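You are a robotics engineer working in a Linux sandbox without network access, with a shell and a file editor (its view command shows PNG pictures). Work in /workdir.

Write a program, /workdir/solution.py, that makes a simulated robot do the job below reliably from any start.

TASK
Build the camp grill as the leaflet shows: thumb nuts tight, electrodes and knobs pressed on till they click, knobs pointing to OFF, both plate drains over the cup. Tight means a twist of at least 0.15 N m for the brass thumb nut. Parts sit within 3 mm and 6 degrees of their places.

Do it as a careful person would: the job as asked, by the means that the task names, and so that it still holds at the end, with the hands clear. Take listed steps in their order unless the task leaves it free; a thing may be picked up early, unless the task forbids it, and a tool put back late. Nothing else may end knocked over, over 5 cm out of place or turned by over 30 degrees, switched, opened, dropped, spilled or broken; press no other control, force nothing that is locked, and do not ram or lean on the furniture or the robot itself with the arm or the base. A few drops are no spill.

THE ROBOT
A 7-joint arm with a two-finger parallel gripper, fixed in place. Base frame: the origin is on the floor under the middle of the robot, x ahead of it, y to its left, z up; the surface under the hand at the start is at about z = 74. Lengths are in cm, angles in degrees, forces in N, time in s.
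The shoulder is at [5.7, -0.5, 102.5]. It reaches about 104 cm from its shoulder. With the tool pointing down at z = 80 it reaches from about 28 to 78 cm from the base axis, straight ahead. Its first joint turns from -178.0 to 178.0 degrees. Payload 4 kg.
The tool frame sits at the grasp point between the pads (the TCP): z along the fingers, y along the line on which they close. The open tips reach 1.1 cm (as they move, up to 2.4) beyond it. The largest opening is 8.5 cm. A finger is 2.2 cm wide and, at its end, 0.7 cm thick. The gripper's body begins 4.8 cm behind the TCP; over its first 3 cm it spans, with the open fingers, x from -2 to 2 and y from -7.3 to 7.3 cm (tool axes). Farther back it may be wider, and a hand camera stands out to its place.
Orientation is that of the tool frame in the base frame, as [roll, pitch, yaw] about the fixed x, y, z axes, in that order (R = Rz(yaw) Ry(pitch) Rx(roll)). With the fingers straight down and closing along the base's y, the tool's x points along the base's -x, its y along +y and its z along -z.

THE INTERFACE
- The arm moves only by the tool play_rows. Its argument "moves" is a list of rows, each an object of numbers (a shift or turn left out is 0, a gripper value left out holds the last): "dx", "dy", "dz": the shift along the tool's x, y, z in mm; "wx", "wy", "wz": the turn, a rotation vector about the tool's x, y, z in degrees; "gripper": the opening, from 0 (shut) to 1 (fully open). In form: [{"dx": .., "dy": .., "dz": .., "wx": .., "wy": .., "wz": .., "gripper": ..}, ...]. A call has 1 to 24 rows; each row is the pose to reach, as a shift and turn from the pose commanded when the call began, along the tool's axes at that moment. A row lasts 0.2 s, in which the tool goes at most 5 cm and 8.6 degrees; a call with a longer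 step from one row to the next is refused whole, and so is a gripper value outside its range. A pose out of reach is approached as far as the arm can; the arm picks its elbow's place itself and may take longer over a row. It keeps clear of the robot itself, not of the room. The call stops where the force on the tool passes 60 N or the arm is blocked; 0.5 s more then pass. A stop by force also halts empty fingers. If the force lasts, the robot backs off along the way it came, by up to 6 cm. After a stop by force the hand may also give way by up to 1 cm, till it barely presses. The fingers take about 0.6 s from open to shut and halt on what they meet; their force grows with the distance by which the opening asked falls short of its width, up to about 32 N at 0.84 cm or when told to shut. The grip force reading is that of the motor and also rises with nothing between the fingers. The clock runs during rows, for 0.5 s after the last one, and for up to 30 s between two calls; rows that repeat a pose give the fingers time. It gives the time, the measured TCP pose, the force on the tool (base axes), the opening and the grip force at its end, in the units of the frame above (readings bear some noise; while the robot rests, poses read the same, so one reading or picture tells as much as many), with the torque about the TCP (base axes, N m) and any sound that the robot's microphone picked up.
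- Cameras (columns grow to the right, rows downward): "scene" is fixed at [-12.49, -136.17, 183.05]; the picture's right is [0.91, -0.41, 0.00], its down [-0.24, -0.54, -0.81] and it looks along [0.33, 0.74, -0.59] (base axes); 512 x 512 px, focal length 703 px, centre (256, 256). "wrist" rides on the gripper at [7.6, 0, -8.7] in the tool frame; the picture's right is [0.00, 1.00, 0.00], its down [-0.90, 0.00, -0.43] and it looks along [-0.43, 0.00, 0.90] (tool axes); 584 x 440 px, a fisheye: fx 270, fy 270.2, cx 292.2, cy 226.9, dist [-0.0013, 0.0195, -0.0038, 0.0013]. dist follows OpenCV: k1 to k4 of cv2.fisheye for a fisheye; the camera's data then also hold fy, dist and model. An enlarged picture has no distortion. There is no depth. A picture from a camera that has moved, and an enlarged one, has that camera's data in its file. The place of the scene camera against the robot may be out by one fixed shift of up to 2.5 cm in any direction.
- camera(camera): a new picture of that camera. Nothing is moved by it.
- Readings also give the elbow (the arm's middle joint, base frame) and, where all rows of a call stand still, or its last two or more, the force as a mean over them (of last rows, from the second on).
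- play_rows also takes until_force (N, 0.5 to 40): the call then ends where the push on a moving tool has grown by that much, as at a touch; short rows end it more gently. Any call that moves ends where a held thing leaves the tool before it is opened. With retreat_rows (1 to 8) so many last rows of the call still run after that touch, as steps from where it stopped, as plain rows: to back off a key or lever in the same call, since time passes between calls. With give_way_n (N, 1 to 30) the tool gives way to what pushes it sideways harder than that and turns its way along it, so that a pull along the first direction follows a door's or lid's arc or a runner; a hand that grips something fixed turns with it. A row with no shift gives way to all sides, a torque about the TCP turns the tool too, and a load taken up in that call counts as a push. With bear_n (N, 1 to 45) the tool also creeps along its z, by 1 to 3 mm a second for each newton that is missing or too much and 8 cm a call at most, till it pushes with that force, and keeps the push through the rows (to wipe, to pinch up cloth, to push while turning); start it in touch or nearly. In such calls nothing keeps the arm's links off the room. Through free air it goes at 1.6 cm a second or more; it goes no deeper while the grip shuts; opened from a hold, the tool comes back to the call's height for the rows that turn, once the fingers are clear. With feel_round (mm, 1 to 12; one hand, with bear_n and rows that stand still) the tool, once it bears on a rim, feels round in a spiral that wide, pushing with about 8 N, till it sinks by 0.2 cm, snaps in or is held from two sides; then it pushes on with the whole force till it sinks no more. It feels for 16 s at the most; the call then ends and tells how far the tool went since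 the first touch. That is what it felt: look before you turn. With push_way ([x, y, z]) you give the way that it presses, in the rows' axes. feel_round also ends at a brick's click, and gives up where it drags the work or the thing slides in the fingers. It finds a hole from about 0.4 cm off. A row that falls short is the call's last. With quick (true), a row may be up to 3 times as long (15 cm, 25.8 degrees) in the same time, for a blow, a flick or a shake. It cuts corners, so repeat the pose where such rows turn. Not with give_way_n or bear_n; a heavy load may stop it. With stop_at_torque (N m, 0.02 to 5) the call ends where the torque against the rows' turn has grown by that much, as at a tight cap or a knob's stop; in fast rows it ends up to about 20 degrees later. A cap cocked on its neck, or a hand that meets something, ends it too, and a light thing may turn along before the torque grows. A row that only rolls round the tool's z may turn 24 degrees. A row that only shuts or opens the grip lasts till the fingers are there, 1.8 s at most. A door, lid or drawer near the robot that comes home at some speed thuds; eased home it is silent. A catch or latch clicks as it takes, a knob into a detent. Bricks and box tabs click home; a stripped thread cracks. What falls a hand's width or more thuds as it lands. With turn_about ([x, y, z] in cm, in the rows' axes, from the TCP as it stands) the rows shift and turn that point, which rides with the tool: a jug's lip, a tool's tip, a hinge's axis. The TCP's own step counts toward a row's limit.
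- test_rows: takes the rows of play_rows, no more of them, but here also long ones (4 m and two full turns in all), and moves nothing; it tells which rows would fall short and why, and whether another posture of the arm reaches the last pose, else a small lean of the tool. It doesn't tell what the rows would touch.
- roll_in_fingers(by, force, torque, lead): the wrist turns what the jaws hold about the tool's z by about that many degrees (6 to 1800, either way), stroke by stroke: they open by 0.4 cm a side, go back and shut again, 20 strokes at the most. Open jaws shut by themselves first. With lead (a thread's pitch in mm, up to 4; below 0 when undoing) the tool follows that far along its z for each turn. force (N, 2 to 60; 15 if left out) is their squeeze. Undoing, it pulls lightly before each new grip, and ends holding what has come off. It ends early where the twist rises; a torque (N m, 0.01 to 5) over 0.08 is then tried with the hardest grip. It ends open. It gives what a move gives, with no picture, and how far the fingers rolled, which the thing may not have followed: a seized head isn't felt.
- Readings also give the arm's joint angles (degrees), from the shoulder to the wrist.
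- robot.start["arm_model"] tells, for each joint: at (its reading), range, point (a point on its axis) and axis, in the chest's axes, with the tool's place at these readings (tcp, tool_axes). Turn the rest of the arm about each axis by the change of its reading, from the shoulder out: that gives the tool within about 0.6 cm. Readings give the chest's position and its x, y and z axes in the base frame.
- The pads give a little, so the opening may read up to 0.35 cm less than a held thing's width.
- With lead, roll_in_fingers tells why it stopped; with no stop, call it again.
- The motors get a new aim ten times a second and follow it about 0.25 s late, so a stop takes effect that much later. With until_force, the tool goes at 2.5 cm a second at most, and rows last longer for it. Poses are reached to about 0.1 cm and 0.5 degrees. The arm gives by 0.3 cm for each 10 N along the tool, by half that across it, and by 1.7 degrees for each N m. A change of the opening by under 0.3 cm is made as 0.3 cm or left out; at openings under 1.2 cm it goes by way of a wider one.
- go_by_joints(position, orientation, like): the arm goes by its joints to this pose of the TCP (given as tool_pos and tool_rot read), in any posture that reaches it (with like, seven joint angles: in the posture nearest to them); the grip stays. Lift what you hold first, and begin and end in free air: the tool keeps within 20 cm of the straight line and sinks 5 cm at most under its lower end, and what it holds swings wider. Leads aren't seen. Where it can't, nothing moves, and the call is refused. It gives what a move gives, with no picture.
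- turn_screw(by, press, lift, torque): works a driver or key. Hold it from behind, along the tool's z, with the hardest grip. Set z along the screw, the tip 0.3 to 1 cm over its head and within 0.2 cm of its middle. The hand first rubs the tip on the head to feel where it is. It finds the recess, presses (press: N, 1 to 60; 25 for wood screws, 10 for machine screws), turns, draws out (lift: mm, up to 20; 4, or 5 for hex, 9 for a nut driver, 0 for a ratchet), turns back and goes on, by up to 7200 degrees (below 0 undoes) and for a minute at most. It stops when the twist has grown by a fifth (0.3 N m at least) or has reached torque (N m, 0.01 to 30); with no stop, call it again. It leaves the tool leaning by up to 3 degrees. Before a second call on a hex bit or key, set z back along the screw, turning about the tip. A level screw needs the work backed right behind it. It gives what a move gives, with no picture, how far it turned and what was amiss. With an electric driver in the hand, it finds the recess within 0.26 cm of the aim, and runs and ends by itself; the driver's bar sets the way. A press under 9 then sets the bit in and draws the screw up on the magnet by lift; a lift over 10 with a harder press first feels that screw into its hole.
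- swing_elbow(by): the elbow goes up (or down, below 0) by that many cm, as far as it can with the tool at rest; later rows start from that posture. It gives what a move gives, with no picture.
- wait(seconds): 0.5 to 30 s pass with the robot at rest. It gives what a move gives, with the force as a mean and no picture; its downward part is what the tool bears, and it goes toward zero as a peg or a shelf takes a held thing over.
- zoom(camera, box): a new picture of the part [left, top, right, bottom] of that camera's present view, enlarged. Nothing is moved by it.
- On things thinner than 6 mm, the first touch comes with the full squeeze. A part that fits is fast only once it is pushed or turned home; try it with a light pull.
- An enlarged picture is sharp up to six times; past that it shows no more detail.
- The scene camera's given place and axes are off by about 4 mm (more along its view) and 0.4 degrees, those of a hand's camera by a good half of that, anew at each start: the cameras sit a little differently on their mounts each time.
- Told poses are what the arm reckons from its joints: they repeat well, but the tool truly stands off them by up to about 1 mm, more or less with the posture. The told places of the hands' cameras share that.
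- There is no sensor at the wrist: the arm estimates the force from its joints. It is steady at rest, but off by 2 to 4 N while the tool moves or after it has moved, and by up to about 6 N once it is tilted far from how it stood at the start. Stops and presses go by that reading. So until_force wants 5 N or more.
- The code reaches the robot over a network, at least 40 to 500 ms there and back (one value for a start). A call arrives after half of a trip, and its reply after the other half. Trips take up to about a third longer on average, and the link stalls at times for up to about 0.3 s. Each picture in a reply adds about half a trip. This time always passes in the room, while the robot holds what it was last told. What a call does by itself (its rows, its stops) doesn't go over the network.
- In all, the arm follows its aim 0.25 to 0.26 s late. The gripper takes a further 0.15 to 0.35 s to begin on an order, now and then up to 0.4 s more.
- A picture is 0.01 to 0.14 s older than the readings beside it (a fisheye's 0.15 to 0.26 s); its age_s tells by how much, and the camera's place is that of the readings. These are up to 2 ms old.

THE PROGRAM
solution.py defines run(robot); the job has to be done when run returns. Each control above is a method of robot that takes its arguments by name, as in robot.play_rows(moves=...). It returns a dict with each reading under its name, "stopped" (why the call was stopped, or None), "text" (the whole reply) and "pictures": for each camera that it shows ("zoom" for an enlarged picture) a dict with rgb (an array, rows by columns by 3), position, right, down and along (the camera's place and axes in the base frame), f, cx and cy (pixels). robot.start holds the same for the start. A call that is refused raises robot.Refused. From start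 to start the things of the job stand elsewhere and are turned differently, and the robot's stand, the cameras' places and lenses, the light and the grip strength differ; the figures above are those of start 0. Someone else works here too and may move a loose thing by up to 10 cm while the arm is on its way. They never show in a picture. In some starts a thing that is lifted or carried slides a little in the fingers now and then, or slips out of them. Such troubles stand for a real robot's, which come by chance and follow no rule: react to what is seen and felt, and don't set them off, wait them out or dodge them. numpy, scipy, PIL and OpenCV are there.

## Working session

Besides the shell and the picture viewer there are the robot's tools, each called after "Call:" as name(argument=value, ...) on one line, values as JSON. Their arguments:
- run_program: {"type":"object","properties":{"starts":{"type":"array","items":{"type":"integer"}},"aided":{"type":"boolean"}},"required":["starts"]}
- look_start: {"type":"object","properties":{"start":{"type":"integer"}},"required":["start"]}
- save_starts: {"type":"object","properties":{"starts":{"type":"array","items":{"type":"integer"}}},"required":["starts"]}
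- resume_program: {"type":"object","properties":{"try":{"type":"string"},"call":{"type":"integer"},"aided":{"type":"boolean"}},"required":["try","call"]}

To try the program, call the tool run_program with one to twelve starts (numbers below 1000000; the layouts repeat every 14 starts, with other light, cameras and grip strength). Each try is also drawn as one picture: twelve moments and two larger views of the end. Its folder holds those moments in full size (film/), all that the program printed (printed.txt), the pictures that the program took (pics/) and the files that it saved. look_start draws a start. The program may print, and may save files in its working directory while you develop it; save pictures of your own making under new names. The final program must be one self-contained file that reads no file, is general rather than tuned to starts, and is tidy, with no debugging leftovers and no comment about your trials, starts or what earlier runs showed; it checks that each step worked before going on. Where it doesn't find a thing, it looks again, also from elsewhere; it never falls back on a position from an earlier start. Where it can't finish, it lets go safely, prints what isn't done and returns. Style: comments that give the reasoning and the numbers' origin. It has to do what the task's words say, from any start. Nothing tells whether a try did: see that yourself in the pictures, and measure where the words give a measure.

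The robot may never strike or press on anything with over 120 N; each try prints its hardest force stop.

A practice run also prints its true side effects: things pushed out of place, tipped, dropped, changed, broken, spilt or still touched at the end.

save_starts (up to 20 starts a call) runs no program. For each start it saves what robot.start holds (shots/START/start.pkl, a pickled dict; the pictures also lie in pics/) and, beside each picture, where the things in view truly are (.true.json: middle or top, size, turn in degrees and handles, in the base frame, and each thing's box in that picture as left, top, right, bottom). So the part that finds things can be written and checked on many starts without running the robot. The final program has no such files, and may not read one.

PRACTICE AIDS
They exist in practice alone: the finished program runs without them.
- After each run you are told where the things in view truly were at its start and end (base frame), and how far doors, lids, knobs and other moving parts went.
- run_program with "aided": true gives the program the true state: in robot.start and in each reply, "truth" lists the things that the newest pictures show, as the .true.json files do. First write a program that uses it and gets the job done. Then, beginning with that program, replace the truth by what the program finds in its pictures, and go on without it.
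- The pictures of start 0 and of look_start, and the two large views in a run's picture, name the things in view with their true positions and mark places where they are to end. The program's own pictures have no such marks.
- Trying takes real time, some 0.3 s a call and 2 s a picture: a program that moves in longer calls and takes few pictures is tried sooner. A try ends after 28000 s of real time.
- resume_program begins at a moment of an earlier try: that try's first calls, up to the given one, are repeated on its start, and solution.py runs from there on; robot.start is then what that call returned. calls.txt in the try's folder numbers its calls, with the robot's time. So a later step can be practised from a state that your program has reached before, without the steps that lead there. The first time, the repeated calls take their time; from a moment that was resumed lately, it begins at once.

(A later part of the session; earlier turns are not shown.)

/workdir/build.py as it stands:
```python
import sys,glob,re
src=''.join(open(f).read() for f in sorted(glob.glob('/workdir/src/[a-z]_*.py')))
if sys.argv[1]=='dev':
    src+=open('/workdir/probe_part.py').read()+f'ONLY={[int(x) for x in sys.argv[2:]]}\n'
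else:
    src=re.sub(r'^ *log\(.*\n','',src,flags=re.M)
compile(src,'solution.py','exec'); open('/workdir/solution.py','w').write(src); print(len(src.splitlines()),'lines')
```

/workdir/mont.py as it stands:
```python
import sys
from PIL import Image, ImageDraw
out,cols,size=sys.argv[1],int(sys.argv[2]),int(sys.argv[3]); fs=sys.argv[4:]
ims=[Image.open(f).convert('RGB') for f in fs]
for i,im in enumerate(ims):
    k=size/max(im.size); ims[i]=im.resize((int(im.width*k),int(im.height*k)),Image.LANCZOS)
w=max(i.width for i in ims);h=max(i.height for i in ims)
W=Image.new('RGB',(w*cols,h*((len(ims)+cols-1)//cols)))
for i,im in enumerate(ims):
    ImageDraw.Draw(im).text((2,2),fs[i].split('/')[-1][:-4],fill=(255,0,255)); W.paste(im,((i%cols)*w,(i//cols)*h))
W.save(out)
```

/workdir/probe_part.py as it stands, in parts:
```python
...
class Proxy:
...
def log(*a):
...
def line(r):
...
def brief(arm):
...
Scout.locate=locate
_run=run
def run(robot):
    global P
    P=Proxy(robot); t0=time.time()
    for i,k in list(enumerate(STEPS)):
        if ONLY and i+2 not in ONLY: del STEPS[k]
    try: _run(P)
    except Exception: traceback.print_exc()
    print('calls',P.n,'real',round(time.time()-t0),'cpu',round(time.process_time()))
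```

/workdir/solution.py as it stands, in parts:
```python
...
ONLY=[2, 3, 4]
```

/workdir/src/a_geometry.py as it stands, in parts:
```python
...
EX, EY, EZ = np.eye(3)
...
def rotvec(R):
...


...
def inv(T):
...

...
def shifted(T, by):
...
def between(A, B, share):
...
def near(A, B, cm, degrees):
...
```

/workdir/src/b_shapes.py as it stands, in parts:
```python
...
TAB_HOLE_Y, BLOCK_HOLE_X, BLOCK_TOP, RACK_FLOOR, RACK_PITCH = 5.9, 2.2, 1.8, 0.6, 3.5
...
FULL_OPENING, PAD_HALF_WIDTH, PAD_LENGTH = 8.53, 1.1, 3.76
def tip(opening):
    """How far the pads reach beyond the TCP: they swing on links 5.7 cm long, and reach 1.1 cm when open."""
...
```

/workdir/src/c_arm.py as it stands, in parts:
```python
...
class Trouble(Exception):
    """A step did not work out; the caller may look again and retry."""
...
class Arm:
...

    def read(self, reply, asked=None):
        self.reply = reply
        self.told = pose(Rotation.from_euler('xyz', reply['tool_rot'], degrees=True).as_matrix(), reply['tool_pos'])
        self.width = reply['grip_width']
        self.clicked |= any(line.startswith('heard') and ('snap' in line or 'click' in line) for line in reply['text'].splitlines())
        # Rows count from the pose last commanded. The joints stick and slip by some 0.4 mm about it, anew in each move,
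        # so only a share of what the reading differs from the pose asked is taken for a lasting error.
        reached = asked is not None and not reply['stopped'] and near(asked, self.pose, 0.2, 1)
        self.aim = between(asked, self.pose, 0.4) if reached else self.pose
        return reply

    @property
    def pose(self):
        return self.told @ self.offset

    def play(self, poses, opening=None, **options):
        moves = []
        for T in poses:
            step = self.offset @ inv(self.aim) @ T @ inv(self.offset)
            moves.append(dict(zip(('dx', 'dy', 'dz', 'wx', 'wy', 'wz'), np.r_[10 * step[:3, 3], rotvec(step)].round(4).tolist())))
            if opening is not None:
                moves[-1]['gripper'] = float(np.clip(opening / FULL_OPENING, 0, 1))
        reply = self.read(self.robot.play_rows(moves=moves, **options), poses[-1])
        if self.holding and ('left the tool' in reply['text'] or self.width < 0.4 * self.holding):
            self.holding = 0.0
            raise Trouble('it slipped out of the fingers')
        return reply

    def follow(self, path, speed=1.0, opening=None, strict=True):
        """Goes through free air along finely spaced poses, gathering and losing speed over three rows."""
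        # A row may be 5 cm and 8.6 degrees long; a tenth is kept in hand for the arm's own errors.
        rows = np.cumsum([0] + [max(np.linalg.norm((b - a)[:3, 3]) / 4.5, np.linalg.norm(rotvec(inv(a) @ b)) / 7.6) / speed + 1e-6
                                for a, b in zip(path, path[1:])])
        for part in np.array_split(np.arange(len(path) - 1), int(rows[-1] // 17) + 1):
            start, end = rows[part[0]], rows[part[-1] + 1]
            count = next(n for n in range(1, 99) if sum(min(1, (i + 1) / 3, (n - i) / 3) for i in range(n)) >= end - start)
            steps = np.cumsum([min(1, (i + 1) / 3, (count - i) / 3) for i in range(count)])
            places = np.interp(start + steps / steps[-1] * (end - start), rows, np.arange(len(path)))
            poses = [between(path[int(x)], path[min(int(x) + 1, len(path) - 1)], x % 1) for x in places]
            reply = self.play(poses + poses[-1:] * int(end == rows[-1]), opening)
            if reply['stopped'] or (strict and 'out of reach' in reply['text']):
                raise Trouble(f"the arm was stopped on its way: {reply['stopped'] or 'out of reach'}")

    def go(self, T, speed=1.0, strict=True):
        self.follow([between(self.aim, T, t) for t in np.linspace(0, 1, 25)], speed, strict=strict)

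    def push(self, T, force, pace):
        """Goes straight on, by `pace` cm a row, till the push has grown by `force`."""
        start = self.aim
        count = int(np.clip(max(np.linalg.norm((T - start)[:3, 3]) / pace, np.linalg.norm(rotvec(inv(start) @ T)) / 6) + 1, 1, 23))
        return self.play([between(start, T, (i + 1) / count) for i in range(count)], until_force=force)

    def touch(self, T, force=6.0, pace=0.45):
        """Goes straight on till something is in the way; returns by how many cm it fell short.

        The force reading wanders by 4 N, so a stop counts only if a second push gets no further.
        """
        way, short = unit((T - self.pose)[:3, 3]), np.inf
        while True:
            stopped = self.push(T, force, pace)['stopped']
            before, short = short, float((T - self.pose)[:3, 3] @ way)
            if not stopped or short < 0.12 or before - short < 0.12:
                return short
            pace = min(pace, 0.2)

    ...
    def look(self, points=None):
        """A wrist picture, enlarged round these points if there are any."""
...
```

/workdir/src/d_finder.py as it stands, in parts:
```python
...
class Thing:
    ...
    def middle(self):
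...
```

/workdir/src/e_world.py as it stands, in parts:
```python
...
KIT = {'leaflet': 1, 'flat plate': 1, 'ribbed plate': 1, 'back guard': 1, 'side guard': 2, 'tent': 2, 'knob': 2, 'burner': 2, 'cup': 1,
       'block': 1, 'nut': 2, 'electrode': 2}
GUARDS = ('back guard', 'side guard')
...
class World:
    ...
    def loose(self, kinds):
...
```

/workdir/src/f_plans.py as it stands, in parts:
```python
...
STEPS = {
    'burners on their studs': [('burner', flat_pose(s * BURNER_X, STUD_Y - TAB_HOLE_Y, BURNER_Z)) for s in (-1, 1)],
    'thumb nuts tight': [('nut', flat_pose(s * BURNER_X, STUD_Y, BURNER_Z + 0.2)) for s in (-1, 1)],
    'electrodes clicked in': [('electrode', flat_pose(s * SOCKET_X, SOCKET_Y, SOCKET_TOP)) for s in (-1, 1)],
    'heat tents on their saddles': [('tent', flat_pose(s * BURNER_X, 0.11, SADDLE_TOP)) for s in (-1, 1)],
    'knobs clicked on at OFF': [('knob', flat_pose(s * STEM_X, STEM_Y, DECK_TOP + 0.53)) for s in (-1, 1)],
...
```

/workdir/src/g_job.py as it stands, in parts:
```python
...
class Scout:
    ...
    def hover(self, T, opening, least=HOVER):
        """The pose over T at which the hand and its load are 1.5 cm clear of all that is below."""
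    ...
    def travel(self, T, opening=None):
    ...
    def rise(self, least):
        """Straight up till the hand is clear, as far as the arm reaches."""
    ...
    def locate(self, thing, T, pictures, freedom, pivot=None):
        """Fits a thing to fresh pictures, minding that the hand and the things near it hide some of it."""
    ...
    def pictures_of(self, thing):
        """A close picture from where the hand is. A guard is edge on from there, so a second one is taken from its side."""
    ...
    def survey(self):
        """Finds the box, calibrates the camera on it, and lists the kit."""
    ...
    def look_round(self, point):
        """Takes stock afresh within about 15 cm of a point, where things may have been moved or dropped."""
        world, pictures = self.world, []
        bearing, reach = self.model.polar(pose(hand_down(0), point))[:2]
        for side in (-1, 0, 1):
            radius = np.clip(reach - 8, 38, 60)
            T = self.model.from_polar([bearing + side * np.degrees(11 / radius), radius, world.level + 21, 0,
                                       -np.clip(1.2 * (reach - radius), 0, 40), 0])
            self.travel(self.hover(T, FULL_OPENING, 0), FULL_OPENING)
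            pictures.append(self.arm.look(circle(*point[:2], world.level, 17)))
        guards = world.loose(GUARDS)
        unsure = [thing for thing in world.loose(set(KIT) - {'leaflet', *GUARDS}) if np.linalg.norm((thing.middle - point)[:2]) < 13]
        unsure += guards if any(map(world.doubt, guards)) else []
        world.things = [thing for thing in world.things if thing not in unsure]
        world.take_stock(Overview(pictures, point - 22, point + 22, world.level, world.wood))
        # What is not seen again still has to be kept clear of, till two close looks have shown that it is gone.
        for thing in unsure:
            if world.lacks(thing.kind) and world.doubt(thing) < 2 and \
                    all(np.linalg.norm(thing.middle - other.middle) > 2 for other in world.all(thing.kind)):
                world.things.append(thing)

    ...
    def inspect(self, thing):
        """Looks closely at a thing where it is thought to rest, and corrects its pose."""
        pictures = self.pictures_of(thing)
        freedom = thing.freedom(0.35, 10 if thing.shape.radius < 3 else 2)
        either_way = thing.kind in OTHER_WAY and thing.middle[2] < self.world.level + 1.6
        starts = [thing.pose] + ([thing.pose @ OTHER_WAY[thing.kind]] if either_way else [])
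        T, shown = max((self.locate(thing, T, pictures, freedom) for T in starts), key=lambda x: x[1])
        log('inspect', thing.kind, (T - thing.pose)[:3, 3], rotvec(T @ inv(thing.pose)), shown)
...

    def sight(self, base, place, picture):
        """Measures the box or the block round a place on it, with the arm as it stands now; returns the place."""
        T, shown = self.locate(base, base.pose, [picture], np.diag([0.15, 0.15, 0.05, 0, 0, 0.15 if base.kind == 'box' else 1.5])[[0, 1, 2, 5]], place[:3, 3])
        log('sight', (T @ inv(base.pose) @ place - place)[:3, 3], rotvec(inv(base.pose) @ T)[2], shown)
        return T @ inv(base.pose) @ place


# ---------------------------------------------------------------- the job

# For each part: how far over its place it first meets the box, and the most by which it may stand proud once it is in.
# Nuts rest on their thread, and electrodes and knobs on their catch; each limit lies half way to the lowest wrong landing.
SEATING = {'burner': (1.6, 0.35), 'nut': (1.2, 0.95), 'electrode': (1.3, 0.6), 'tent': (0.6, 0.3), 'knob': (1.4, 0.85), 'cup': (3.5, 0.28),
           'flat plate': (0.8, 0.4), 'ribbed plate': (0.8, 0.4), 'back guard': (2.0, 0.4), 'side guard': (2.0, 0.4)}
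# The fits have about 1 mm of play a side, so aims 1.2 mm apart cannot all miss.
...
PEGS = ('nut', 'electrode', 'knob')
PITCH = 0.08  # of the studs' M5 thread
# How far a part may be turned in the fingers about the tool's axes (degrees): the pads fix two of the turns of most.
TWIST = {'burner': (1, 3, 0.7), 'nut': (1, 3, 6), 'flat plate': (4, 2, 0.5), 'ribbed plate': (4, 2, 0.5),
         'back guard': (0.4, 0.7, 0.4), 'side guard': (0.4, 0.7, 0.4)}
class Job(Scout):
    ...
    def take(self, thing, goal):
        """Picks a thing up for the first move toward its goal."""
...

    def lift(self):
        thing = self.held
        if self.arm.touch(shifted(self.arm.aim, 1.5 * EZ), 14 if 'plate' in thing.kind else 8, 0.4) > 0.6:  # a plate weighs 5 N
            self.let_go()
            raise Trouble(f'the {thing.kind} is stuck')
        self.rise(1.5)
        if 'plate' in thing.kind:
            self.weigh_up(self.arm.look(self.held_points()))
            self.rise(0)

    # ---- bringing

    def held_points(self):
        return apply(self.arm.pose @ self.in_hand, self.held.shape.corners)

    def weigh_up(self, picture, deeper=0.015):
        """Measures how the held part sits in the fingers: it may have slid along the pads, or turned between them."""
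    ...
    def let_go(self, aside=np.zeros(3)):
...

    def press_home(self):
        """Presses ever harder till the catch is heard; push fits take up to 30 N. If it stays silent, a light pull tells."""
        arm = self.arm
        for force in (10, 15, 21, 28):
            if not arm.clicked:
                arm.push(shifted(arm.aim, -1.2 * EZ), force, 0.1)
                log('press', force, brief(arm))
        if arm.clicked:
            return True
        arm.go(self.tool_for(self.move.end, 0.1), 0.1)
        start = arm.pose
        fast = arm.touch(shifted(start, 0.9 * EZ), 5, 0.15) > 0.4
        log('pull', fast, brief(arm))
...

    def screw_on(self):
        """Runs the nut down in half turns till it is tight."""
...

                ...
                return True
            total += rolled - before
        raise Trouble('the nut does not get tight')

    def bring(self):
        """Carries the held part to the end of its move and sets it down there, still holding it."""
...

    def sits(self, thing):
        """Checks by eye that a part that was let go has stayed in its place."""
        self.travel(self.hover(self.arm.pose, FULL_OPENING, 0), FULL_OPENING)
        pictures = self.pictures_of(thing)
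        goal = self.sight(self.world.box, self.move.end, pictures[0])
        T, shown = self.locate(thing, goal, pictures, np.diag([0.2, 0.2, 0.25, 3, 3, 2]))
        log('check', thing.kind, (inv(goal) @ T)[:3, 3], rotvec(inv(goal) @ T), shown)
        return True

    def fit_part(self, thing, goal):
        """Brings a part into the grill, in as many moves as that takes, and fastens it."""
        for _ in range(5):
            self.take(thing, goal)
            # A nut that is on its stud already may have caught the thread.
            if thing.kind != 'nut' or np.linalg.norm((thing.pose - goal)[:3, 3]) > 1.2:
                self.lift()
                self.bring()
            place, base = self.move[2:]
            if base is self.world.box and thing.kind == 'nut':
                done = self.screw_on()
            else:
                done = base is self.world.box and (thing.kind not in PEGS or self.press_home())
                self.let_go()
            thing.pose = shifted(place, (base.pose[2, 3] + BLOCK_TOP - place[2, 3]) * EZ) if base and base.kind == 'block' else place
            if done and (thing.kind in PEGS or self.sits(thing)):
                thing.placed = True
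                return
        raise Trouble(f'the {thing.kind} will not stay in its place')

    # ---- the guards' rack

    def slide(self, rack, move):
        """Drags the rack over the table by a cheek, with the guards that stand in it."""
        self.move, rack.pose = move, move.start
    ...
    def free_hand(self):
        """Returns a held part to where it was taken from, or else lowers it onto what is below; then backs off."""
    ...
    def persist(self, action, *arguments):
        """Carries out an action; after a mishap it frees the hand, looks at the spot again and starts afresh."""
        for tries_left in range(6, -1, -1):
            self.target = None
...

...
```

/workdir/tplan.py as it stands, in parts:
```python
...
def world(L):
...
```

View /tmp/m.png

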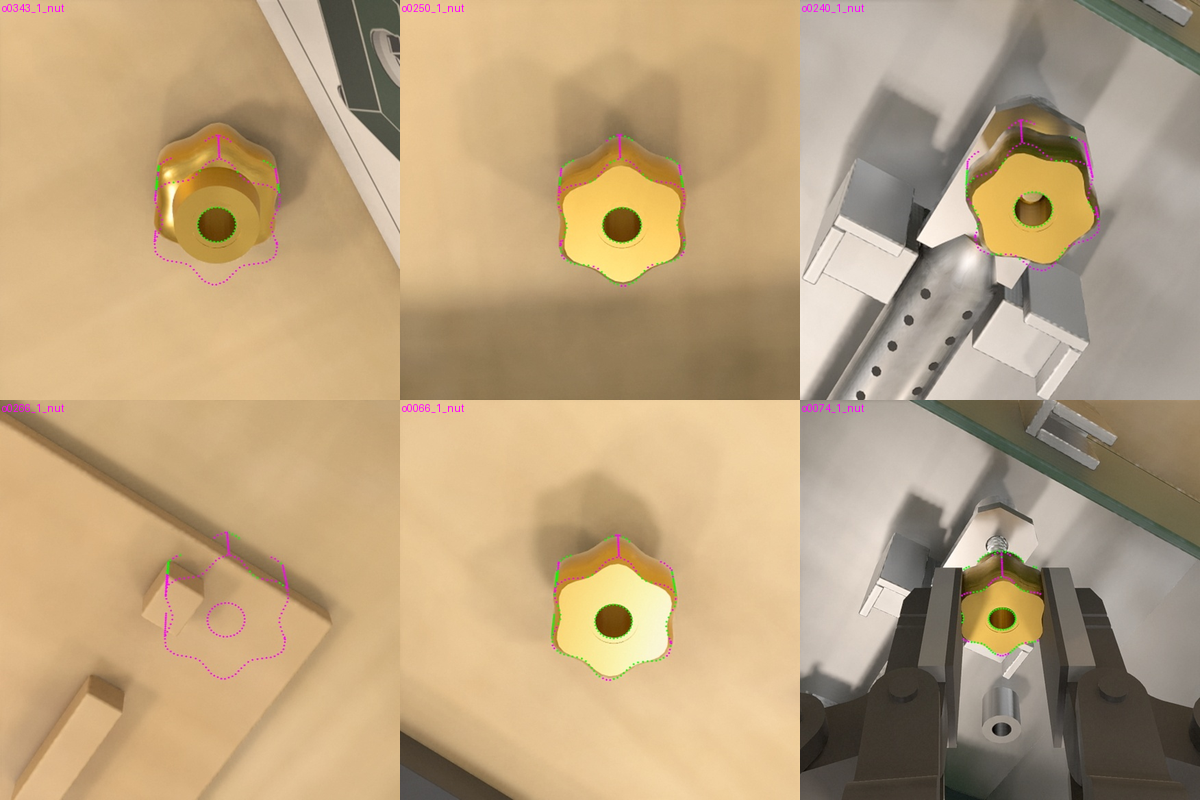

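```bash
cd /workdir
python3 - <<'E'
p='src/c_arm.py'; s=open(p).read()
old=s[s.index("    def read(self, reply, asked=None):"):s.index("    @property\n    def pose(self):\n        return self.told @ self.offset")]
new='''    def read(self, reply, aim=None):
        self.reply = reply
        self.told = pose(Rotation.from_euler('xyz', reply['tool_rot'], degrees=True).as_matrix(), reply['tool_pos'])
        self.width = reply['grip_width']
        self.clicked |= any(line.startswith('heard') and ('snap' in line or 'click' in line) for line in reply['text'].splitlines())
        # Rows count from the pose last commanded, which differs from the one read while something pushes on the hand.
        self.aim = self.pose if aim is None else aim

'''
s=s.replace(old,new)
s=s.replace('''        reply = self.read(self.robot.play_rows(moves=moves, **options), poses[-1])
''','''        reply = self.robot.play_rows(moves=moves, **options)
        self.read(reply, None if reply['stopped'] or 'out of reach' in reply['text'] or 'bear_n' in options else poses[-1])
''')
s=s.replace('''                raise Trouble(f"the arm was stopped on its way: {reply['stopped'] or 'out of reach'}")
''','''                raise Trouble(f"the arm was stopped on its way: {reply['stopped'] or 'out of reach'}")
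        # The joints stick and slip by some 0.4 mm about the command, anew in each move, so only a share of a small error lasts.
        self.aim = between(self.aim, self.pose, 0.4 if near(self.aim, self.pose, 0.25, 1) else 1)
''')
s=s.replace('''        return self.play([between(start, T, (i + 1) / count) for i in range(count)], until_force=force)
''','''        stopped = self.play([between(start, T, (i + 1) / count) for i in range(count)], until_force=force)['stopped']
        if stopped:  # the command then lies on the line, as far along as the tool got
            way = (T - start)[:3, 3]
            self.aim = between(start, T, (self.pose - start)[:3, 3] @ way / (way @ way + 1e-4))
        return stopped
''')
s=s.replace("stopped = self.push(T, force, pace)['stopped']","stopped = self.push(T, force, pace)")
open(p,'w').write(s)

p='src/g_job.py'; s=open(p).read()
old=s[s.index("    def sight(self, base, place, picture):"):s.index("# ---------------------------------------------------------------- the job")]
new='''    def sight(self, base, place, picture):
        """Measures the box or the block round a place on it, with the arm as it stands now; returns the place."""
        local = inv(base.pose) @ place
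        for shift, turn in ((0.15, 0.15 if base.kind == 'box' else 1.5), (0.7, 2.5)):
            T, shown = self.locate(base, base.pose, [picture], np.diag([shift, shift, 0.05, 0, 0, turn])[[0, 1, 2, 5]], place[:3, 3])
            log('sight', (T @ local - place)[:3, 3], rotvec(inv(base.pose) @ T)[2], shown)
            if shown > 0.33:
                return T @ local
        self.world.misses.append(base.middle)
        raise Trouble(f'the {base.kind} is not where it was')


'''
s=s.replace(old,new)
old=s[s.index("    def lift(self):"):s.index("    # ---- bringing")]
new='''    def lift(self):
        """Lifts the held part clear; returns False if it does not give to a light pull."""
        heavy = 'plate' in self.held.kind  # a plate weighs 5 N
        start = self.arm.aim
        if self.arm.touch(shifted(start, 1.5 * EZ), 14 if heavy else 8, 0.4) > 0.6:
            self.arm.touch(start)
            return False
        self.rise(1.5)
        if heavy:
            self.weigh_up(self.arm.look(self.held_points()))
            self.rise(0)
        return True

'''
s=s.replace(old,new)
old=s[s.index("    def press_home(self):"):s.index("    def screw_on(self):")]
new='''    def press_home(self):
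        """Presses ever harder till the catch is heard; push fits take up to 30 N."""
        arm = self.arm
        for force in (10, 15, 21, 30):
            if not arm.clicked:
                start = arm.aim
                if not arm.push(shifted(start, -1.6 * EZ), force, 0.12):
                    arm.go(start, 0.1)
                log('press', force, brief(arm))
        return arm.clicked

'''
s=s.replace(old,new)
s=s.replace('''            total += rolled - before
''','''            total += rolled - before
            nut.pose[2, 3] = arm.pose[2, 3] - tip(2.1) - 0.95
''')
old=s[s.index("    def sits(self, thing):"):s.index("    # ---- the guards' rack")]
new='''    def sits(self, thing):
        """Checks by eye that a part that was let go has stayed in its place."""
        self.travel(self.hover(self.arm.pose, FULL_OPENING, 0), FULL_OPENING)
        pictures = self.pictures_of(thing)
        goal = self.sight(self.world.box, self.move.end, pictures[0])
        T, shown = self.locate(thing, goal, pictures, np.diag([0.2, 0.2, 0.25, 3, 3, 2]))
        log('check', thing.kind, (inv(goal) @ T)[:3, 3], rotvec(inv(goal) @ T), shown)
        return True

    def fit_part(self, thing, goal):
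        """Brings a part into the grill, in as many moves as that takes, and fastens it."""
        for _ in range(6):
            self.take(thing, goal)
            # A part that is on its stud, socket or stem from an earlier try may be fast there already.
            fast = not self.lift()
            if not fast:
                self.bring()
            elif thing.kind not in PEGS or np.linalg.norm((thing.pose - goal)[:3, 3]) > 1.2:
                self.let_go()
                raise Trouble(f'the {thing.kind} is stuck')
            place, base = self.move[2:]
            if base is self.world.box and thing.kind == 'nut':
                done = self.screw_on()
            else:
                done = fast or base is self.world.box and (thing.kind not in PEGS or self.press_home())
                self.let_go()
            thing.pose = shifted(place, (base.pose[2, 3] + BLOCK_TOP - place[2, 3]) * EZ) if base and base.kind == 'block' else place
            if done and self.sits(thing):
                thing.placed = True
                return
        raise Trouble(f'the {thing.kind} will not stay in its place')

'''
s=s.replace(old,new)
s=s.replace('''        unsure = [thing for thing in world.loose(set(KIT) - {'leaflet', *GUARDS}) if np.linalg.norm((thing.middle - point)[:2]) < 13]
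''','''        unsure = [thing for thing in world.loose(set(KIT) - {'leaflet', *GUARDS})
                  if np.linalg.norm((thing.middle - point)[:2]) < 13 and thing.middle[2] < world.level + 2.2]
''')
s=s.replace('''        freedom = thing.freedom(0.35, 10 if thing.shape.radius < 3 else 2)
''','''        freedom = thing.freedom(0.35, 10 if thing.shape.radius < 3 else 2)
        if thing.middle[2] > self.world.level + 2.2 and thing.kind in PEGS:
            freedom = np.r_[freedom, [(0, 0, 0.2, 0, 0, 0)]]
''')
open(p,'w').write(s)

p='probe_part.py'; s=open(p).read()
s=s[:s.index("_run=run")]+'''_run=run
def tolerant(robot):
    job=Job(robot); job.survey()
    for step,places in STEPS.items():
        places=list(places)
        while places:
            n=len(places)
            try: job.persist(job.fill_one,places)
            except (Trouble,robot.Refused) as e:
                print('GAVE UP',step,e); log('GAVE UP',step,str(e)); job.free_hand(); break
    if job.way_back: job.persist(job.return_rack)
    job.rise(12)
def run(robot):
    global P,TRIES
    P=Proxy(robot); t0=time.time()
    for i,k in list(enumerate(STEPS)):
        if ONLY and i+2 not in ONLY: del STEPS[k]
    if ONLY: TRIES=3
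    try: (tolerant if ONLY else _run)(P)
    except Exception: traceback.print_exc()
    print('calls',P.n,'real',round(time.time()-t0),'cpu',round(time.process_time()))
'''
open(p,'w').write(s)
p='src/g_job.py'; s=open(p).read()
s=s.replace("for tries_left in range(6, -1, -1):","for tries_left in reversed(range(TRIES)):").replace("PITCH = 0.08  # of the studs' M5 thread\n","PITCH = 0.08  # of the studs' M5 thread\nTRIES = 7\n")
open(p,'w').write(s)
E
grep -n "self.read(\|arm.read(" src/*.py; python3 build.py dev 4 5 6 7 8 9
```

```text
src/c_arm.py:69:        self.read(robot.start)
src/c_arm.py:93:        self.read(reply, None if reply['stopped'] or 'out of reach' in reply['text'] or 'bear_n' in options else poses[-1])
src/c_arm.py:149:            self.read(self.robot.swing_elbow(by=30))
src/c_arm.py:154:        self.read(self.robot.go_by_joints(position=told[:3, 3].tolist(), like=self.model.joints(told).tolist(),
1920 lines
```

Call:
run_program(starts=[29,31])

```text
start 29: the program ran to its end; ended at 4 s after 2 calls; force stops 0; side effects: none; picture: runs/025_start29/film.png
truly, at the start (base frame, cm): green fire box middle [42.8, 34.2, 77.7], turned -147.0 degrees; burner tube middle [13.1, 42.8, 75.5], turned -145.0 degrees; heat tent middle [70.2, -12.4, 75.1], turned -90.0 degrees; flat cooking plate middle [28.4, 61.2, 75.3], turned -139.0 degrees; burner tube middle [17.1, 45.7, 75.5], turned -145.0 degrees; heat tent middle [59.7, -3.6, 75.1], turned -77.0 degrees; ribbed cooking plate middle [65.5, 16.9, 75.3], turned -38.0 degrees; side wind guard middle [10.1, 71.2, 78.6], turned 45.0 degrees; side wind guard middle [12.6, 68.7, 78.6], turned 45.0 degrees; back wind guard middle [15.1, 66.3, 78.6], turned 45.0 degrees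; drip cup middle [3.1, 58.7, 75.8], turned 59.0 degrees; brass thumb nut middle [55.7, 3.3, 75.0], turned -36.0 degrees; spark electrode middle [49.1, 13.0, 74.6], turned -94.0 degrees; grey gas knob middle [87.3, 1.2, 75.4], turned -66.0 degrees; brass thumb nut middle [76.9, 7.8, 75.0], turned -74.0 degrees; spark electrode middle [73.1, 28.8, 74.6], turned -44.0 degrees
truly, at the end (base frame, cm): green fire box middle [42.8, 34.2, 77.7], turned -147.0 degrees; burner tube middle [13.1, 42.8, 75.5], turned -145.0 degrees; heat tent middle [70.2, -12.4, 75.1], turned -90.0 degrees; flat cooking plate middle [28.4, 61.2, 75.3], turned -139.0 degrees; burner tube middle [17.1, 45.7, 75.5], turned -145.0 degrees; heat tent middle [59.7, -3.6, 75.1], turned -77.0 degrees; ribbed cooking plate middle [65.5, 16.9, 75.3], turned -38.0 degrees; side wind guard middle [10.1, 71.2, 78.6], turned 45.0 degrees; side wind guard middle [12.6, 68.7, 78.6], turned 45.0 degrees; back wind guard middle [15.1, 66.3, 78.6], turned 45.0 degrees; drip cup middle [3.1, 58.7, 75.8], turned 59.0 degrees; brass thumb nut middle [55.7, 3.3, 75.0], turned -36.0 degrees; spark electrode middle [49.1, 13.0, 74.6], turned -94.0 degrees; grey gas knob middle [87.3, 1.2, 75.4], turned -66.0 degrees; brass thumb nut middle [76.9, 7.8, 75.0], turned -74.0 degrees; spark electrode middle [73.1, 28.8, 74.6], turned -44.0 degrees
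Traceback (most recent call last):
  File "solution.py", line 1917, in run
    try: (tolerant if ONLY else _run)(P)
         ~~~~~~~~~~~~~~~~~~~~~~~~~~~~^^^
  File "solution.py", line 1901, in tolerant
    job=Job(robot); job.survey()
                    ~~~~~~~~~~^^
  File "solution.py", line 1426, in survey
    pictures += self.sweep(bearing)
                ~~~~~~~~~~^^^^^^^^^
  File "solution.py", line 1412, in sweep
    self.swing([middle + bearing, *((38, TABLE + 33, 0, 0), (52, TABLE + 33, 0, -25))[i % 2], 0])
    ~~~~~~~~~~^^^^^^^^^^^^^^^^^^^^^^^^^^^^^^^^^^^^^^^^^^^^^^^^^^^^^^^^^^^^^^^^^^^^^^^^^^^^^^^^^^^
  File "solution.py", line 1383, in swing
    self.arm.reset(self.model.from_polar(v))
    ~~~~~~~~~~~~~~^^^^^^^^^^^^^^^^^^^^^^^^^^
  File "solution.py", line 704, in reset
    self.read(self.robot.go_by_joints(position=told[:3, 3].tolist(), like=self.model.joints(told).tolist(),
              ~~~~~~~~~~~~~~~~~~~~~~~^^^^^^^^^^^^^^^^^^^^^^^^^^^^^^^^^^^^^^^^^^^^^^^^^^^^^^^^^^^^^^^^^^^^^^
  File "solution.py", line 1863, in g
    s.n+=1; r=f(**a)
              ~^^^^^
Refused: it found no way there; nothing moved
calls 2 real 3 cpu 1

start 31: the program ran to its end; ended at 1120 s after 656 calls; force stops 0; side effects: none; picture: runs/025_start31/film.png
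truly, at the start (base frame, cm): green fire box middle [43.6, 23.7, 77.7], turned -93.0 degrees; burner tube middle [33.8, 53.9, 75.5], turned 173.0 degrees; heat tent middle [30.9, 1.1, 75.1], turned -96.0 degrees; flat cooking plate middle [56.0, 52.1, 75.3], turned -103.0 degrees; burner tube middle [24.7, 25.5, 74.9], turned -14.0 degrees; heat tent middle [29.7, -9.0, 75.1], turned -68.0 degrees; ribbed cooking plate middle [49.0, -4.2, 75.3], turned -96.0 degrees; side wind guard middle [38.5, 78.4, 78.6], turned -17.0 degrees; side wind guard middle [37.5, 75.1, 78.6], turned -17.0 degrees; back wind guard middle [36.4, 71.8, 78.6], turned -17.0 degrees; drip cup middle [25.9, 62.2, 75.8], turned 167.0 degrees; brass thumb nut middle [63.3, 9.9, 75.0], turned -58.0 degrees; spark electrode middle [25.2, -18.8, 74.6], turned -135.0 degrees; grey gas knob middle [43.7, -32.2, 75.4], turned 123.0 degrees; brass thumb nut middle [50.2, -17.8, 75.0], turned 152.0 degrees; spark electrode middle [71.0, -2.3, 74.6], turned 93.0 degrees
truly, at the end (base frame, cm): green fire box middle [43.6, 23.7, 77.7], turned -93.0 degrees; burner tube middle [30.8, 51.6, 75.5], turned 153.0 degrees; flat cooking plate middle [45.7, 31.3, 82.1], turned -93.0 degrees; burner tube middle [24.7, 25.5, 74.9], turned -14.0 degrees; ribbed cooking plate middle [45.0, 16.0, 82.1], turned -93.0 degrees; side wind guard middle [38.5, 78.7, 78.6], turned -17.0 degrees; side wind guard middle [46.8, 39.5, 82.0], turned 177.0 degrees; back wind guard middle [55.5, 23.2, 82.0], turned -93.0 degrees; drip cup middle [25.1, 62.5, 75.8], turned 167.0 degrees; grey gas knob middle [34.3, 33.4, 81.2], turned -93.0 degrees; brass thumb nut middle [50.2, -17.8, 75.0], turned 152.0 degrees; grey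 gas knob middle [33.4, 15.0, 81.2], turned -92.0 degrees; guard block middle [37.3, 75.0, 75.0], turned -107.0 degrees; burner block middle [33.7, 52.0, 74.7], turned -117.0 degrees
[267] TROUBLE the cup does not go into its place t 496.20 z 85.90 F (-1.50 0.90 -1.50) Tz 
[380] TROUBLE the cup does not go into its place t 662.80 z 85.93 F (-1.90 -0.30 -1.70) Tz
[491] TROUBLE the cup does not go into its place t 823.60 z 85.90 F (-0.60 0.90 -2.20) Tz 
GAVE UP drip cup in its recess the cup does not go into its place
[578] TROUBLE the hand cannot get at the side guard t 982.50 z 89.97 F (-1.10 1.40 -1.70) 
[615] TROUBLE the hand cannot get at the side guard t 1045.80 z 90.11 F (0.00 0.10 -0.10) 
[629] TROUBLE the fingers met something on their way to the rack t 1070.00 z 77.15 F (-2.5
[643] TROUBLE the fingers met something on their way to the rack t 1093.10 z 77.17 F (-1.2
GAVE UP wind guards in their clips the fingers met something on their way to the rack
calls 656 real 1369 cpu 73
```

```bash
cd /workdir/runs/025_start31 && cut -c1-150 log.txt | grep -v "found\|width" | awk -F'[][]' '$2<175' | sed -n 2,200p
```

```text
[28] take electrode (1) (-41.04 26.75 76.48 -34.89 2.79 85.43) -> (26.40 43.03 79.32 52.89 15.08 105.91)
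[30] inspect electrode (-0.00 -0.18 0.00) (0.00 0.00 1.03) 0.52
[32] down 0.02 (-0.01 -0.02 0.02)
[40] in hand (-0.25 -0.05 -0.03) (1.08 -0.83 0.33) 0.24 0.00
[40] in hand (-0.19 -0.09 -0.10) (4.96 -0.49 -2.78) 0.46 0.00
[40] sight (-0.06 0.03 0.02) 0.06 0.51
[41] aim (0 0) (0.05 0.03 1.81) (-0.09 -0.24 0.20)
[43] landed 0.15 (0.02 0.01) t 110.40 z 79.82 F (-0.30 0.60 2.10) Tz 0.02 w 1.29  S
[44] press 10 t 112.30 z 79.81 F (-0.30 0.50 1.90) Tz -0.02 w 1.29  S
[45] press 15 t 114.50 z 79.67 F (-0.50 2.50 -2.20) Tz -0.09 w 1.29 heard S
[49] sight (0.03 0.05 0.02) -0.01 0.35
[49] check electrode (0.01 -0.11 0.13) (0.28 0.30 0.04) 0.49
[49] take electrode (4 3) (-2.48 64.87 76.33 0.00 0.00 -82.65) -> (-8.95 58.86 76.33 0.00 0.00 89.17)
[53] inspect electrode (0.01 0.04 0.00) (-0.00 -0.00 -2.15) 0.54
[53] take electrode (2 14) (-3.58 64.97 76.26 49.70 5.48 96.30) -> (-26.17 39.60 78.15 -17.69 35.87 26.25)
[57] inspect electrode (0.07 -0.03 0.00) (-0.00 0.00 -0.34) 0.54
[59] down -0.02 (-0.00 0.03 -0.02)
[67] in hand (0.23 0.06 0.06) (-0.02 0.37 -0.33) 0.52 0.00
[67] sight (-0.11 -0.09 0.06) -0.03 0.49
[68] aim (0 0) (-0.01 -0.01 1.81) (0.04 -0.07 0.24)
[70] landed -0.10 (-0.03 0.07) t 170.70 z 78.33 F (0.10 0.20 0.70) Tz 0.07 w 1.29  S
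[72] take electrode (14) (-27.63 37.85 78.28 0.00 0.00 -2.32) -> (35.51 45.95 80.11 0.00 0.00 21.80)
[74] inspect electrode (-0.02 0.07 0.10) (0.00 0.00 6.54) 0.52
[76] down -0.02 (0.01 0.02 -0.02)
[83] in hand (0.04 -0.07 0.00) (-0.11 0.10 -0.00) 0.46 0.00
[83] sight (0.02 -0.02 0.04) 0.00 0.51
[84] aim (0 0) (0.03 -0.00 1.85) (0.03 -0.15 0.09)
[86] landed 0.15 (-0.02 0.01) t 200.70 z 80.50 F (-1.00 1.50 0.10) Tz 0.03 w 1.29  S
[87] press 10 t 202.50 z 80.50 F (-1.70 1.30 0.80) Tz 0.01 w 1.29  S
[88] press 15 t 204.80 z 80.51 F (-2.10 0.80 1.70) Tz 0.04 w 1.29  S
[89] press 21 t 208.50 z 80.00 F (-0.50 -0.10 -2.50) Tz -0.05 w 1.29 heard S
[93] sight (0.00 -0.02 0.01) 0.06 0.46
[93] check electrode (0.06 0.02 0.07) (-0.33 0.27 0.59) 0.49
[93] take tent (18) (1.90 26.65 76.20 1.55 11.90 -7.44) -> (22.26 42.01 80.60 5.06 10.88 -24.95)
[95] inspect tent (-0.02 -0.03 0.00) (0.00 0.00 0.05) 0.66
[97] down 0.03 (-0.02 0.04 0.03)
[103] in hand (0.10 0.08 -0.04) (0.05 -0.95 0.22) 0.65 0.00
[103] sight (-0.05 0.01 0.09) -0.01 0.53
[104] aim (0 0) (-0.03 0.00 1.14) (-0.00 -0.05 0.08)
[106] landed -0.08 (0.02 -0.01) t 238.30 z 80.81 F (-2.70 0.30 -0.70) Tz 0.00 w 4.84  S
[110] sight (-0.03 -0.01 0.06) -0.02 0.58
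[110] check tent (-0.00 0.04 -0.02) (0.17 0.08 0.28) 0.67
[110] take tent (18) (-18.08 26.73 76.20 -7.63 9.26 39.50) -> (38.32 50.47 80.60 7.87 9.06 -41.01)
[112] inspect tent (-0.06 -0.05 0.00) (0.00 0.00 0.22) 0.66
[114] down -0.08 (-0.00 0.01 -0.08)
[121] in hand (0.04 0.06 -0.04) (0.09 -1.35 -0.00) 0.54 0.00
[121] sight (0.01 -0.00 0.08) 0.01 0.52
[122] aim (0 0) (-0.09 0.06 1.15) (0.19 0.04 0.04)
[124] landed -0.03 (0.06 0.01) t 270.80 z 80.74 F (-1.20 1.80 0.00) Tz -0.12 w 4.84  S
[128] sight (0.00 -0.01 0.05) 0.00 0.56
[128] check tent (0.00 0.03 -0.00) (0.26 0.03 0.14) 0.70
[128] take knob (0) (-40.57 49.43 77.96 0.00 0.00 -105.06) -> (49.98 43.54 83.81 0.00 0.00 -52.67)
[132] inspect knob (0.04 0.05 0.00) (0.00 0.00 -2.38) 0.66
[134] down 0.01 (-0.04 0.01 0.01)
[142] in hand (-0.33 0.03 -0.00) (-0.48 1.42 -0.13) 0.64 0.00
[142] sight (0.03 0.04 0.01) 0.06 0.47
[143] aim (0 0) (-0.02 -0.01 1.89) (0.12 -0.03 -0.14)
[145] landed 0.07 (0.01 -0.01) t 312.00 z 84.10 F (-1.70 1.10 0.10) Tz 0.07 w 1.23  S
[146] press 10 t 313.80 z 84.09 F (-0.70 1.50 0.20) Tz 0.03 w 1.23  S
[147] press 15 t 316.10 z 84.07 F (1.00 1.10 0.80) Tz 0.02 w 1.23  S
[148] press 21 t 318.80 z 83.95 F (0.90 0.60 -2.70) Tz 0.05 w 1.23 heard S
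[152] sight (0.02 -0.00 -0.01) -0.03 0.64
[152] check knob (0.02 -0.03 0.01) (-0.51 0.38 1.03) 0.67
[152] take knob (0) (-37.93 31.73 77.96 0.00 0.00 -28.74) -> (28.87 30.98 83.81 0.00 0.00 -31.56)
[154] inspect knob (-0.01 0.02 0.00) (0.00 0.00 1.30) 0.63
[156] down 0.03 (-0.02 0.06 0.03)
[162] in hand (-0.24 0.04 -0.01) (-0.64 0.39 -0.07) 0.69 0.00
[162] sight (-0.00 0.03 0.00) -0.02 0.51
[163] aim (0 0) (0.03 0.02 1.89) (0.06 0.01 0.08)
[165] landed 0.10 (0.01 0.01) t 349.40 z 84.15 F (-1.70 -0.40 0.30) Tz 0.07 w 1.23  S
[166] press 10 t 351.00 z 84.15 F (-1.20 -1.00 0.80) Tz 0.14 w 1.23  S
[167] press 15 t 353.00 z 84.13 F (-1.60 0.40 0.60) Tz 0.01 w 1.23  S
[168] press 21 t 355.70 z 83.97 F (-0.20 1.30 -1.70) Tz -0.01 w 1.23 heard S
[172] sight (-0.03 0.00 -0.00) 0.02 0.61
[172] check knob (-0.01 0.00 0.02) (-0.56 -0.07 0.37) 0.65
[172] take cup (0) (72.42 65.16 77.62 0.00 0.00 5.61) -> (39.85 37.59 81.62 0.00 0.00 -42.54)
```

```bash
cd /workdir/runs/025_start31 && cut -c1-150 log.txt | grep -v "found" | awk -F'[][]' '$2>491' ; head -3 ../025_start29/replies.txt
```

```text
[497] in hand (0.08 0.08 -0.02) (-0.06 0.20 -0.06) 0.38 0.00
[503] take flat plate (10) (42.57 66.09 77.26 0.00 0.00 -55.19) -> (30.93 46.45 83.96 0.00 0.00 -33.62)
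[505] inspect flat plate (0.06 0.03 0.00) (0.00 0.00 -0.07) 0.74
[507] down -0.03 (0.04 0.02 -0.03)
[508] width 0.39 24.40
[511] in hand (0.09 0.08 -0.00) (-1.45 0.02 -0.11) 0.65 0.00
[515] in hand (-0.03 0.03 0.00) (-0.08 0.08 0.03) 0.66 0.00
[515] sight (0.01 -0.02 0.02) 0.02 0.56
[516] aim (0 0) (0.00 -0.02 1.28) (0.17 -0.01 0.15)
[518] landed 0.10 (-0.06 -0.01) t 871.90 z 84.29 F (-3.00 2.30 -3.50) Tz -0.09 w 0.39  S
[522] sight (-0.03 -0.03 0.04) 0.02 0.57
[522] check flat plate (-0.01 -0.07 0.04) (-0.28 0.29 0.03) 0.68
[522] take ribbed plate (0) (-15.22 44.24 77.26 0.00 0.00 9.03) -> (12.25 40.03 83.96 0.00 0.00 -14.94)
[524] inspect ribbed plate (-0.08 -0.02 0.00) (0.00 0.00 0.19) 0.63
[527] down -0.01 (0.03 -0.01 -0.01)
[528] width 0.39 24.20
[531] in hand (0.05 0.10 -0.00) (-1.76 -0.20 -0.06) 0.58 0.00
[535] in hand (0.04 -0.01 -0.00) (0.16 -0.06 -0.24) 0.53 0.00
[535] sight (-0.06 0.06 0.02) 0.04 0.65
[536] aim (0 0) (-0.00 -0.01 1.26) (0.10 0.04 0.05)
[538] landed 0.09 (-0.00 -0.05) t 905.50 z 84.29 F (-1.10 0.60 -5.30) Tz -0.21 w 0.39  S
[542] sight (-0.03 0.01 0.04) -0.02 0.68
[542] check ribbed plate (0.03 0.03 0.01) (0.00 0.04 -0.05) 0.58
[544] inspect rack (0.09 -0.31 0.00) (0.00 0.00 -0.47) 0.50
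[547] down -0.00 (0.01 0.01 -0.09)
[548] width 1.60 26.70
[549] slid -0.02 t 930.60 z 76.80 F (-1.20 3.00 -1.40) Tz -0.29 w 1.60  
[552] take back guard (0) (59.74 67.90 82.76 0.00 0.00 58.36) -> (25.08 54.54 86.16 0.00 0.00 62.22)
[556] inspect back guard (-0.01 -0.16 0.03) (-3.03 5.67 1.86) 0.65
[558] down -0.01 (-0.04 -0.01 -0.01)
[559] width 0.28 22.60
[564] in hand (-0.07 -0.10 0.00) (-0.12 0.03 -0.25) 0.86 0.00
[564] sight (-0.05 0.02 0.00) -0.00 0.83
[565] aim (0 0) (0.02 -0.01 2.49) (0.02 -0.18 -0.09)
[567] landed 0.02 (-0.00 -0.03) t 966.40 z 86.65 F (-0.30 1.10 0.10) Tz 0.06 w 0.28  S
[573] sight (-0.06 0.01 0.01) 0.09 0.77
[573] check back guard (0.01 -0.13 0.02) (-0.34 -0.06 -0.22) 0.88
[573] take side guard (2) (57.24 70.19 82.96 13.10 -7.30 -119.14) -> (10.43 41.23 86.36 3.40 14.61 -13.12)
[578] inspect side guard (-0.14 -0.12 0.03) (-3.09 5.80 1.98) 0.67
[578] TROUBLE the hand cannot get at the side guard t 982.50 z 89.97 F (-1.10 1.40 -1.70) Tz 0.00 w 8.51  
[586] take side guard (3) (55.85 70.30 82.95 29.77 -7.76 62.46) -> (46.48 54.82 86.39 -22.70 -19.62 -49.17)
[591] inspect side guard (-0.00 -0.01 -0.00) (-0.09 0.16 0.18) 0.63
[593] down 0.02 (-0.05 0.03 0.02)
[594] width 0.28 21.90
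[601] in hand (-0.14 0.08 -0.01) (-0.09 -0.08 -0.12) 0.66 0.00
[601] sight (0.01 0.01 -0.01) -0.03 0.72
[602] aim (0 0) (-0.03 -0.06 2.51) (0.20 -0.04 -0.22)
[604] landed -0.07 (0.01 -0.03) t 1030.90 z 86.66 F (-1.20 1.20 -1.80) Tz -0.19 w 0.28  S
[611] sight (0.03 -0.03 -0.01) -0.05 0.52
[611] check side guard (-0.06 -0.01 0.09) (2.87 0.13 0.06) 0.79
[611] take side guard (2) (55.91 73.26 82.96 13.27 -7.00 -117.81) -> (10.43 41.23 86.36 3.40 14.61 -13.12)
[615] inspect side guard (-0.20 -0.02 0.02) (-2.36 4.40 2.09) 0.73
[615] TROUBLE the hand cannot get at the side guard t 1045.80 z 90.11 F (0.00 0.10 -0.10) Tz -0.18 w 8.51  
[626] inspect rack (-0.08 -0.17 0.00) (0.00 0.00 2.10) 0.59
[629] down 0.32 (-0.67 -0.38 0.32)
[629] TROUBLE the fingers met something on their way to the rack t 1070.00 z 77.15 F (-2.50 2.30 2.90) Tz -0.24 w 2.52  
[640] inspect rack (-0.00 0.03 0.00) (0.00 0.00 0.10) 0.58
[643] down 0.34 (-0.73 -0.39 0.34)
[643] TROUBLE the fingers met something on their way to the rack t 1093.10 z 77.17 F (-1.20 0.50 -2.00) Tz -0.05 w 2.49  S
[643] GAVE UP wind guards in their clips the fingers met something on their way to the rack
[647] inspect rack (0.04 0.02 0.00) (-0.00 -0.00 -0.05) 0.68
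[650] down -0.03 (0.03 0.02 0.02)
[651] width 1.60 26.70
[652] slid -0.04 t 1111.80 z 76.94 F (-0.10 2.40 -0.40) Tz -0.13 w 1.60  
[1] go_by_joints 0 {} 3.60 (24.73 37.62 110.02) (179.80 0.00 133.50) F (0.40 -1.60 -0.10) T (0.05 -0.13 -0.08) w 8.52 J (65 14 2 80 0 86 71) ()
```

```bash
cd /workdir/runs/025_start31 && cut -c1-150 log.txt | grep -v "found\|width" | awk -F'[][]' '$2>=172 && $2<215'; ls o018* o019*; python3 ../../mont.py /tmp/m.png 2 584 $(ls o018* | head -4)
```

```text
[172] sight (-0.03 0.00 -0.00) 0.02 0.61
[172] check knob (-0.01 0.00 0.02) (-0.56 -0.07 0.37) 0.65
[172] take cup (0) (72.42 65.16 77.62 0.00 0.00 5.61) -> (39.85 37.59 81.62 0.00 0.00 -42.54)
[175] inspect cup (0.07 -0.02 0.00) (0.00 0.00 -0.79) 0.60
[178] down -0.03 (0.03 0.05 -0.03)
[185] in hand (-0.04 0.12 0.02) (-0.44 -0.71 0.00) 0.66 0.00
[185] sight (-0.01 -0.01 0.04) -0.02 0.60
[186] aim (0 0) (-0.03 0.02 3.95) (-0.15 -0.09 -0.09)
[188] landed 0.58 (-0.00 -0.00) t 394.40 z 82.46 F (-2.10 0.90 -1.00) Tz -0.03 w 5.60  S
[191] in hand (-0.03 -0.00 0.08) (-0.11 -0.32 -0.15) 0.64 0.00
[191] sight (0.02 -0.00 0.02) -0.03 0.56
[192] aim (0 0) (0.04 -0.02 4.01) (0.15 0.12 0.07)
[194] landed 3.34 (-0.00 -0.00) t 401.30 z 85.29 F (-0.50 3.10 -0.70) Tz 0.12 w 5.60  S
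[197] in hand (-0.02 -0.04 -0.02) (-0.03 0.17 -0.07) 0.65 0.00
[197] sight (0.03 0.03 0.02) -0.04 0.56
[198] aim (0.00 0.12) (-0.01 -0.00 4.06) (0.11 -0.05 0.15)
[200] landed 3.43 (-0.06 -0.02) t 407.80 z 85.36 F (-2.30 1.90 -0.50) Tz 0.05 w 5.60  S
[203] in hand (0.04 -0.02 -0.03) (0.02 0.02 -0.00) 0.65 0.00
[203] sight (0.02 0.03 0.03) -0.01 0.57
[204] aim (-0.00 -0.12) (-0.05 0.03 3.98) (0.13 -0.08 0.12)
[206] landed 0.56 (-0.06 0.02) t 416.40 z 82.47 F (-0.10 -0.30 -1.50) Tz -0.07 w 5.60  S
[209] in hand (-0.02 0.02 0.04) (-0.19 -0.03 0.05) 0.64 0.00
[209] sight (0.02 0.03 0.03) 0.02 0.57
[210] aim (0.12 0.00) (0.05 -0.00 3.99) (-0.15 0.06 -0.47)
[212] landed 3.39 (0.05 -0.01) t 423.40 z 85.34 F (-1.10 0.90 0.80) Tz -0.22 w 5.60  S
o0185_1_cup.jpg
o0185_2_box.jpg
o0191_1_cup.jpg
o0191_2_box.jpg
o0197_1_cup.jpg
o0197_2_box.jpg
```

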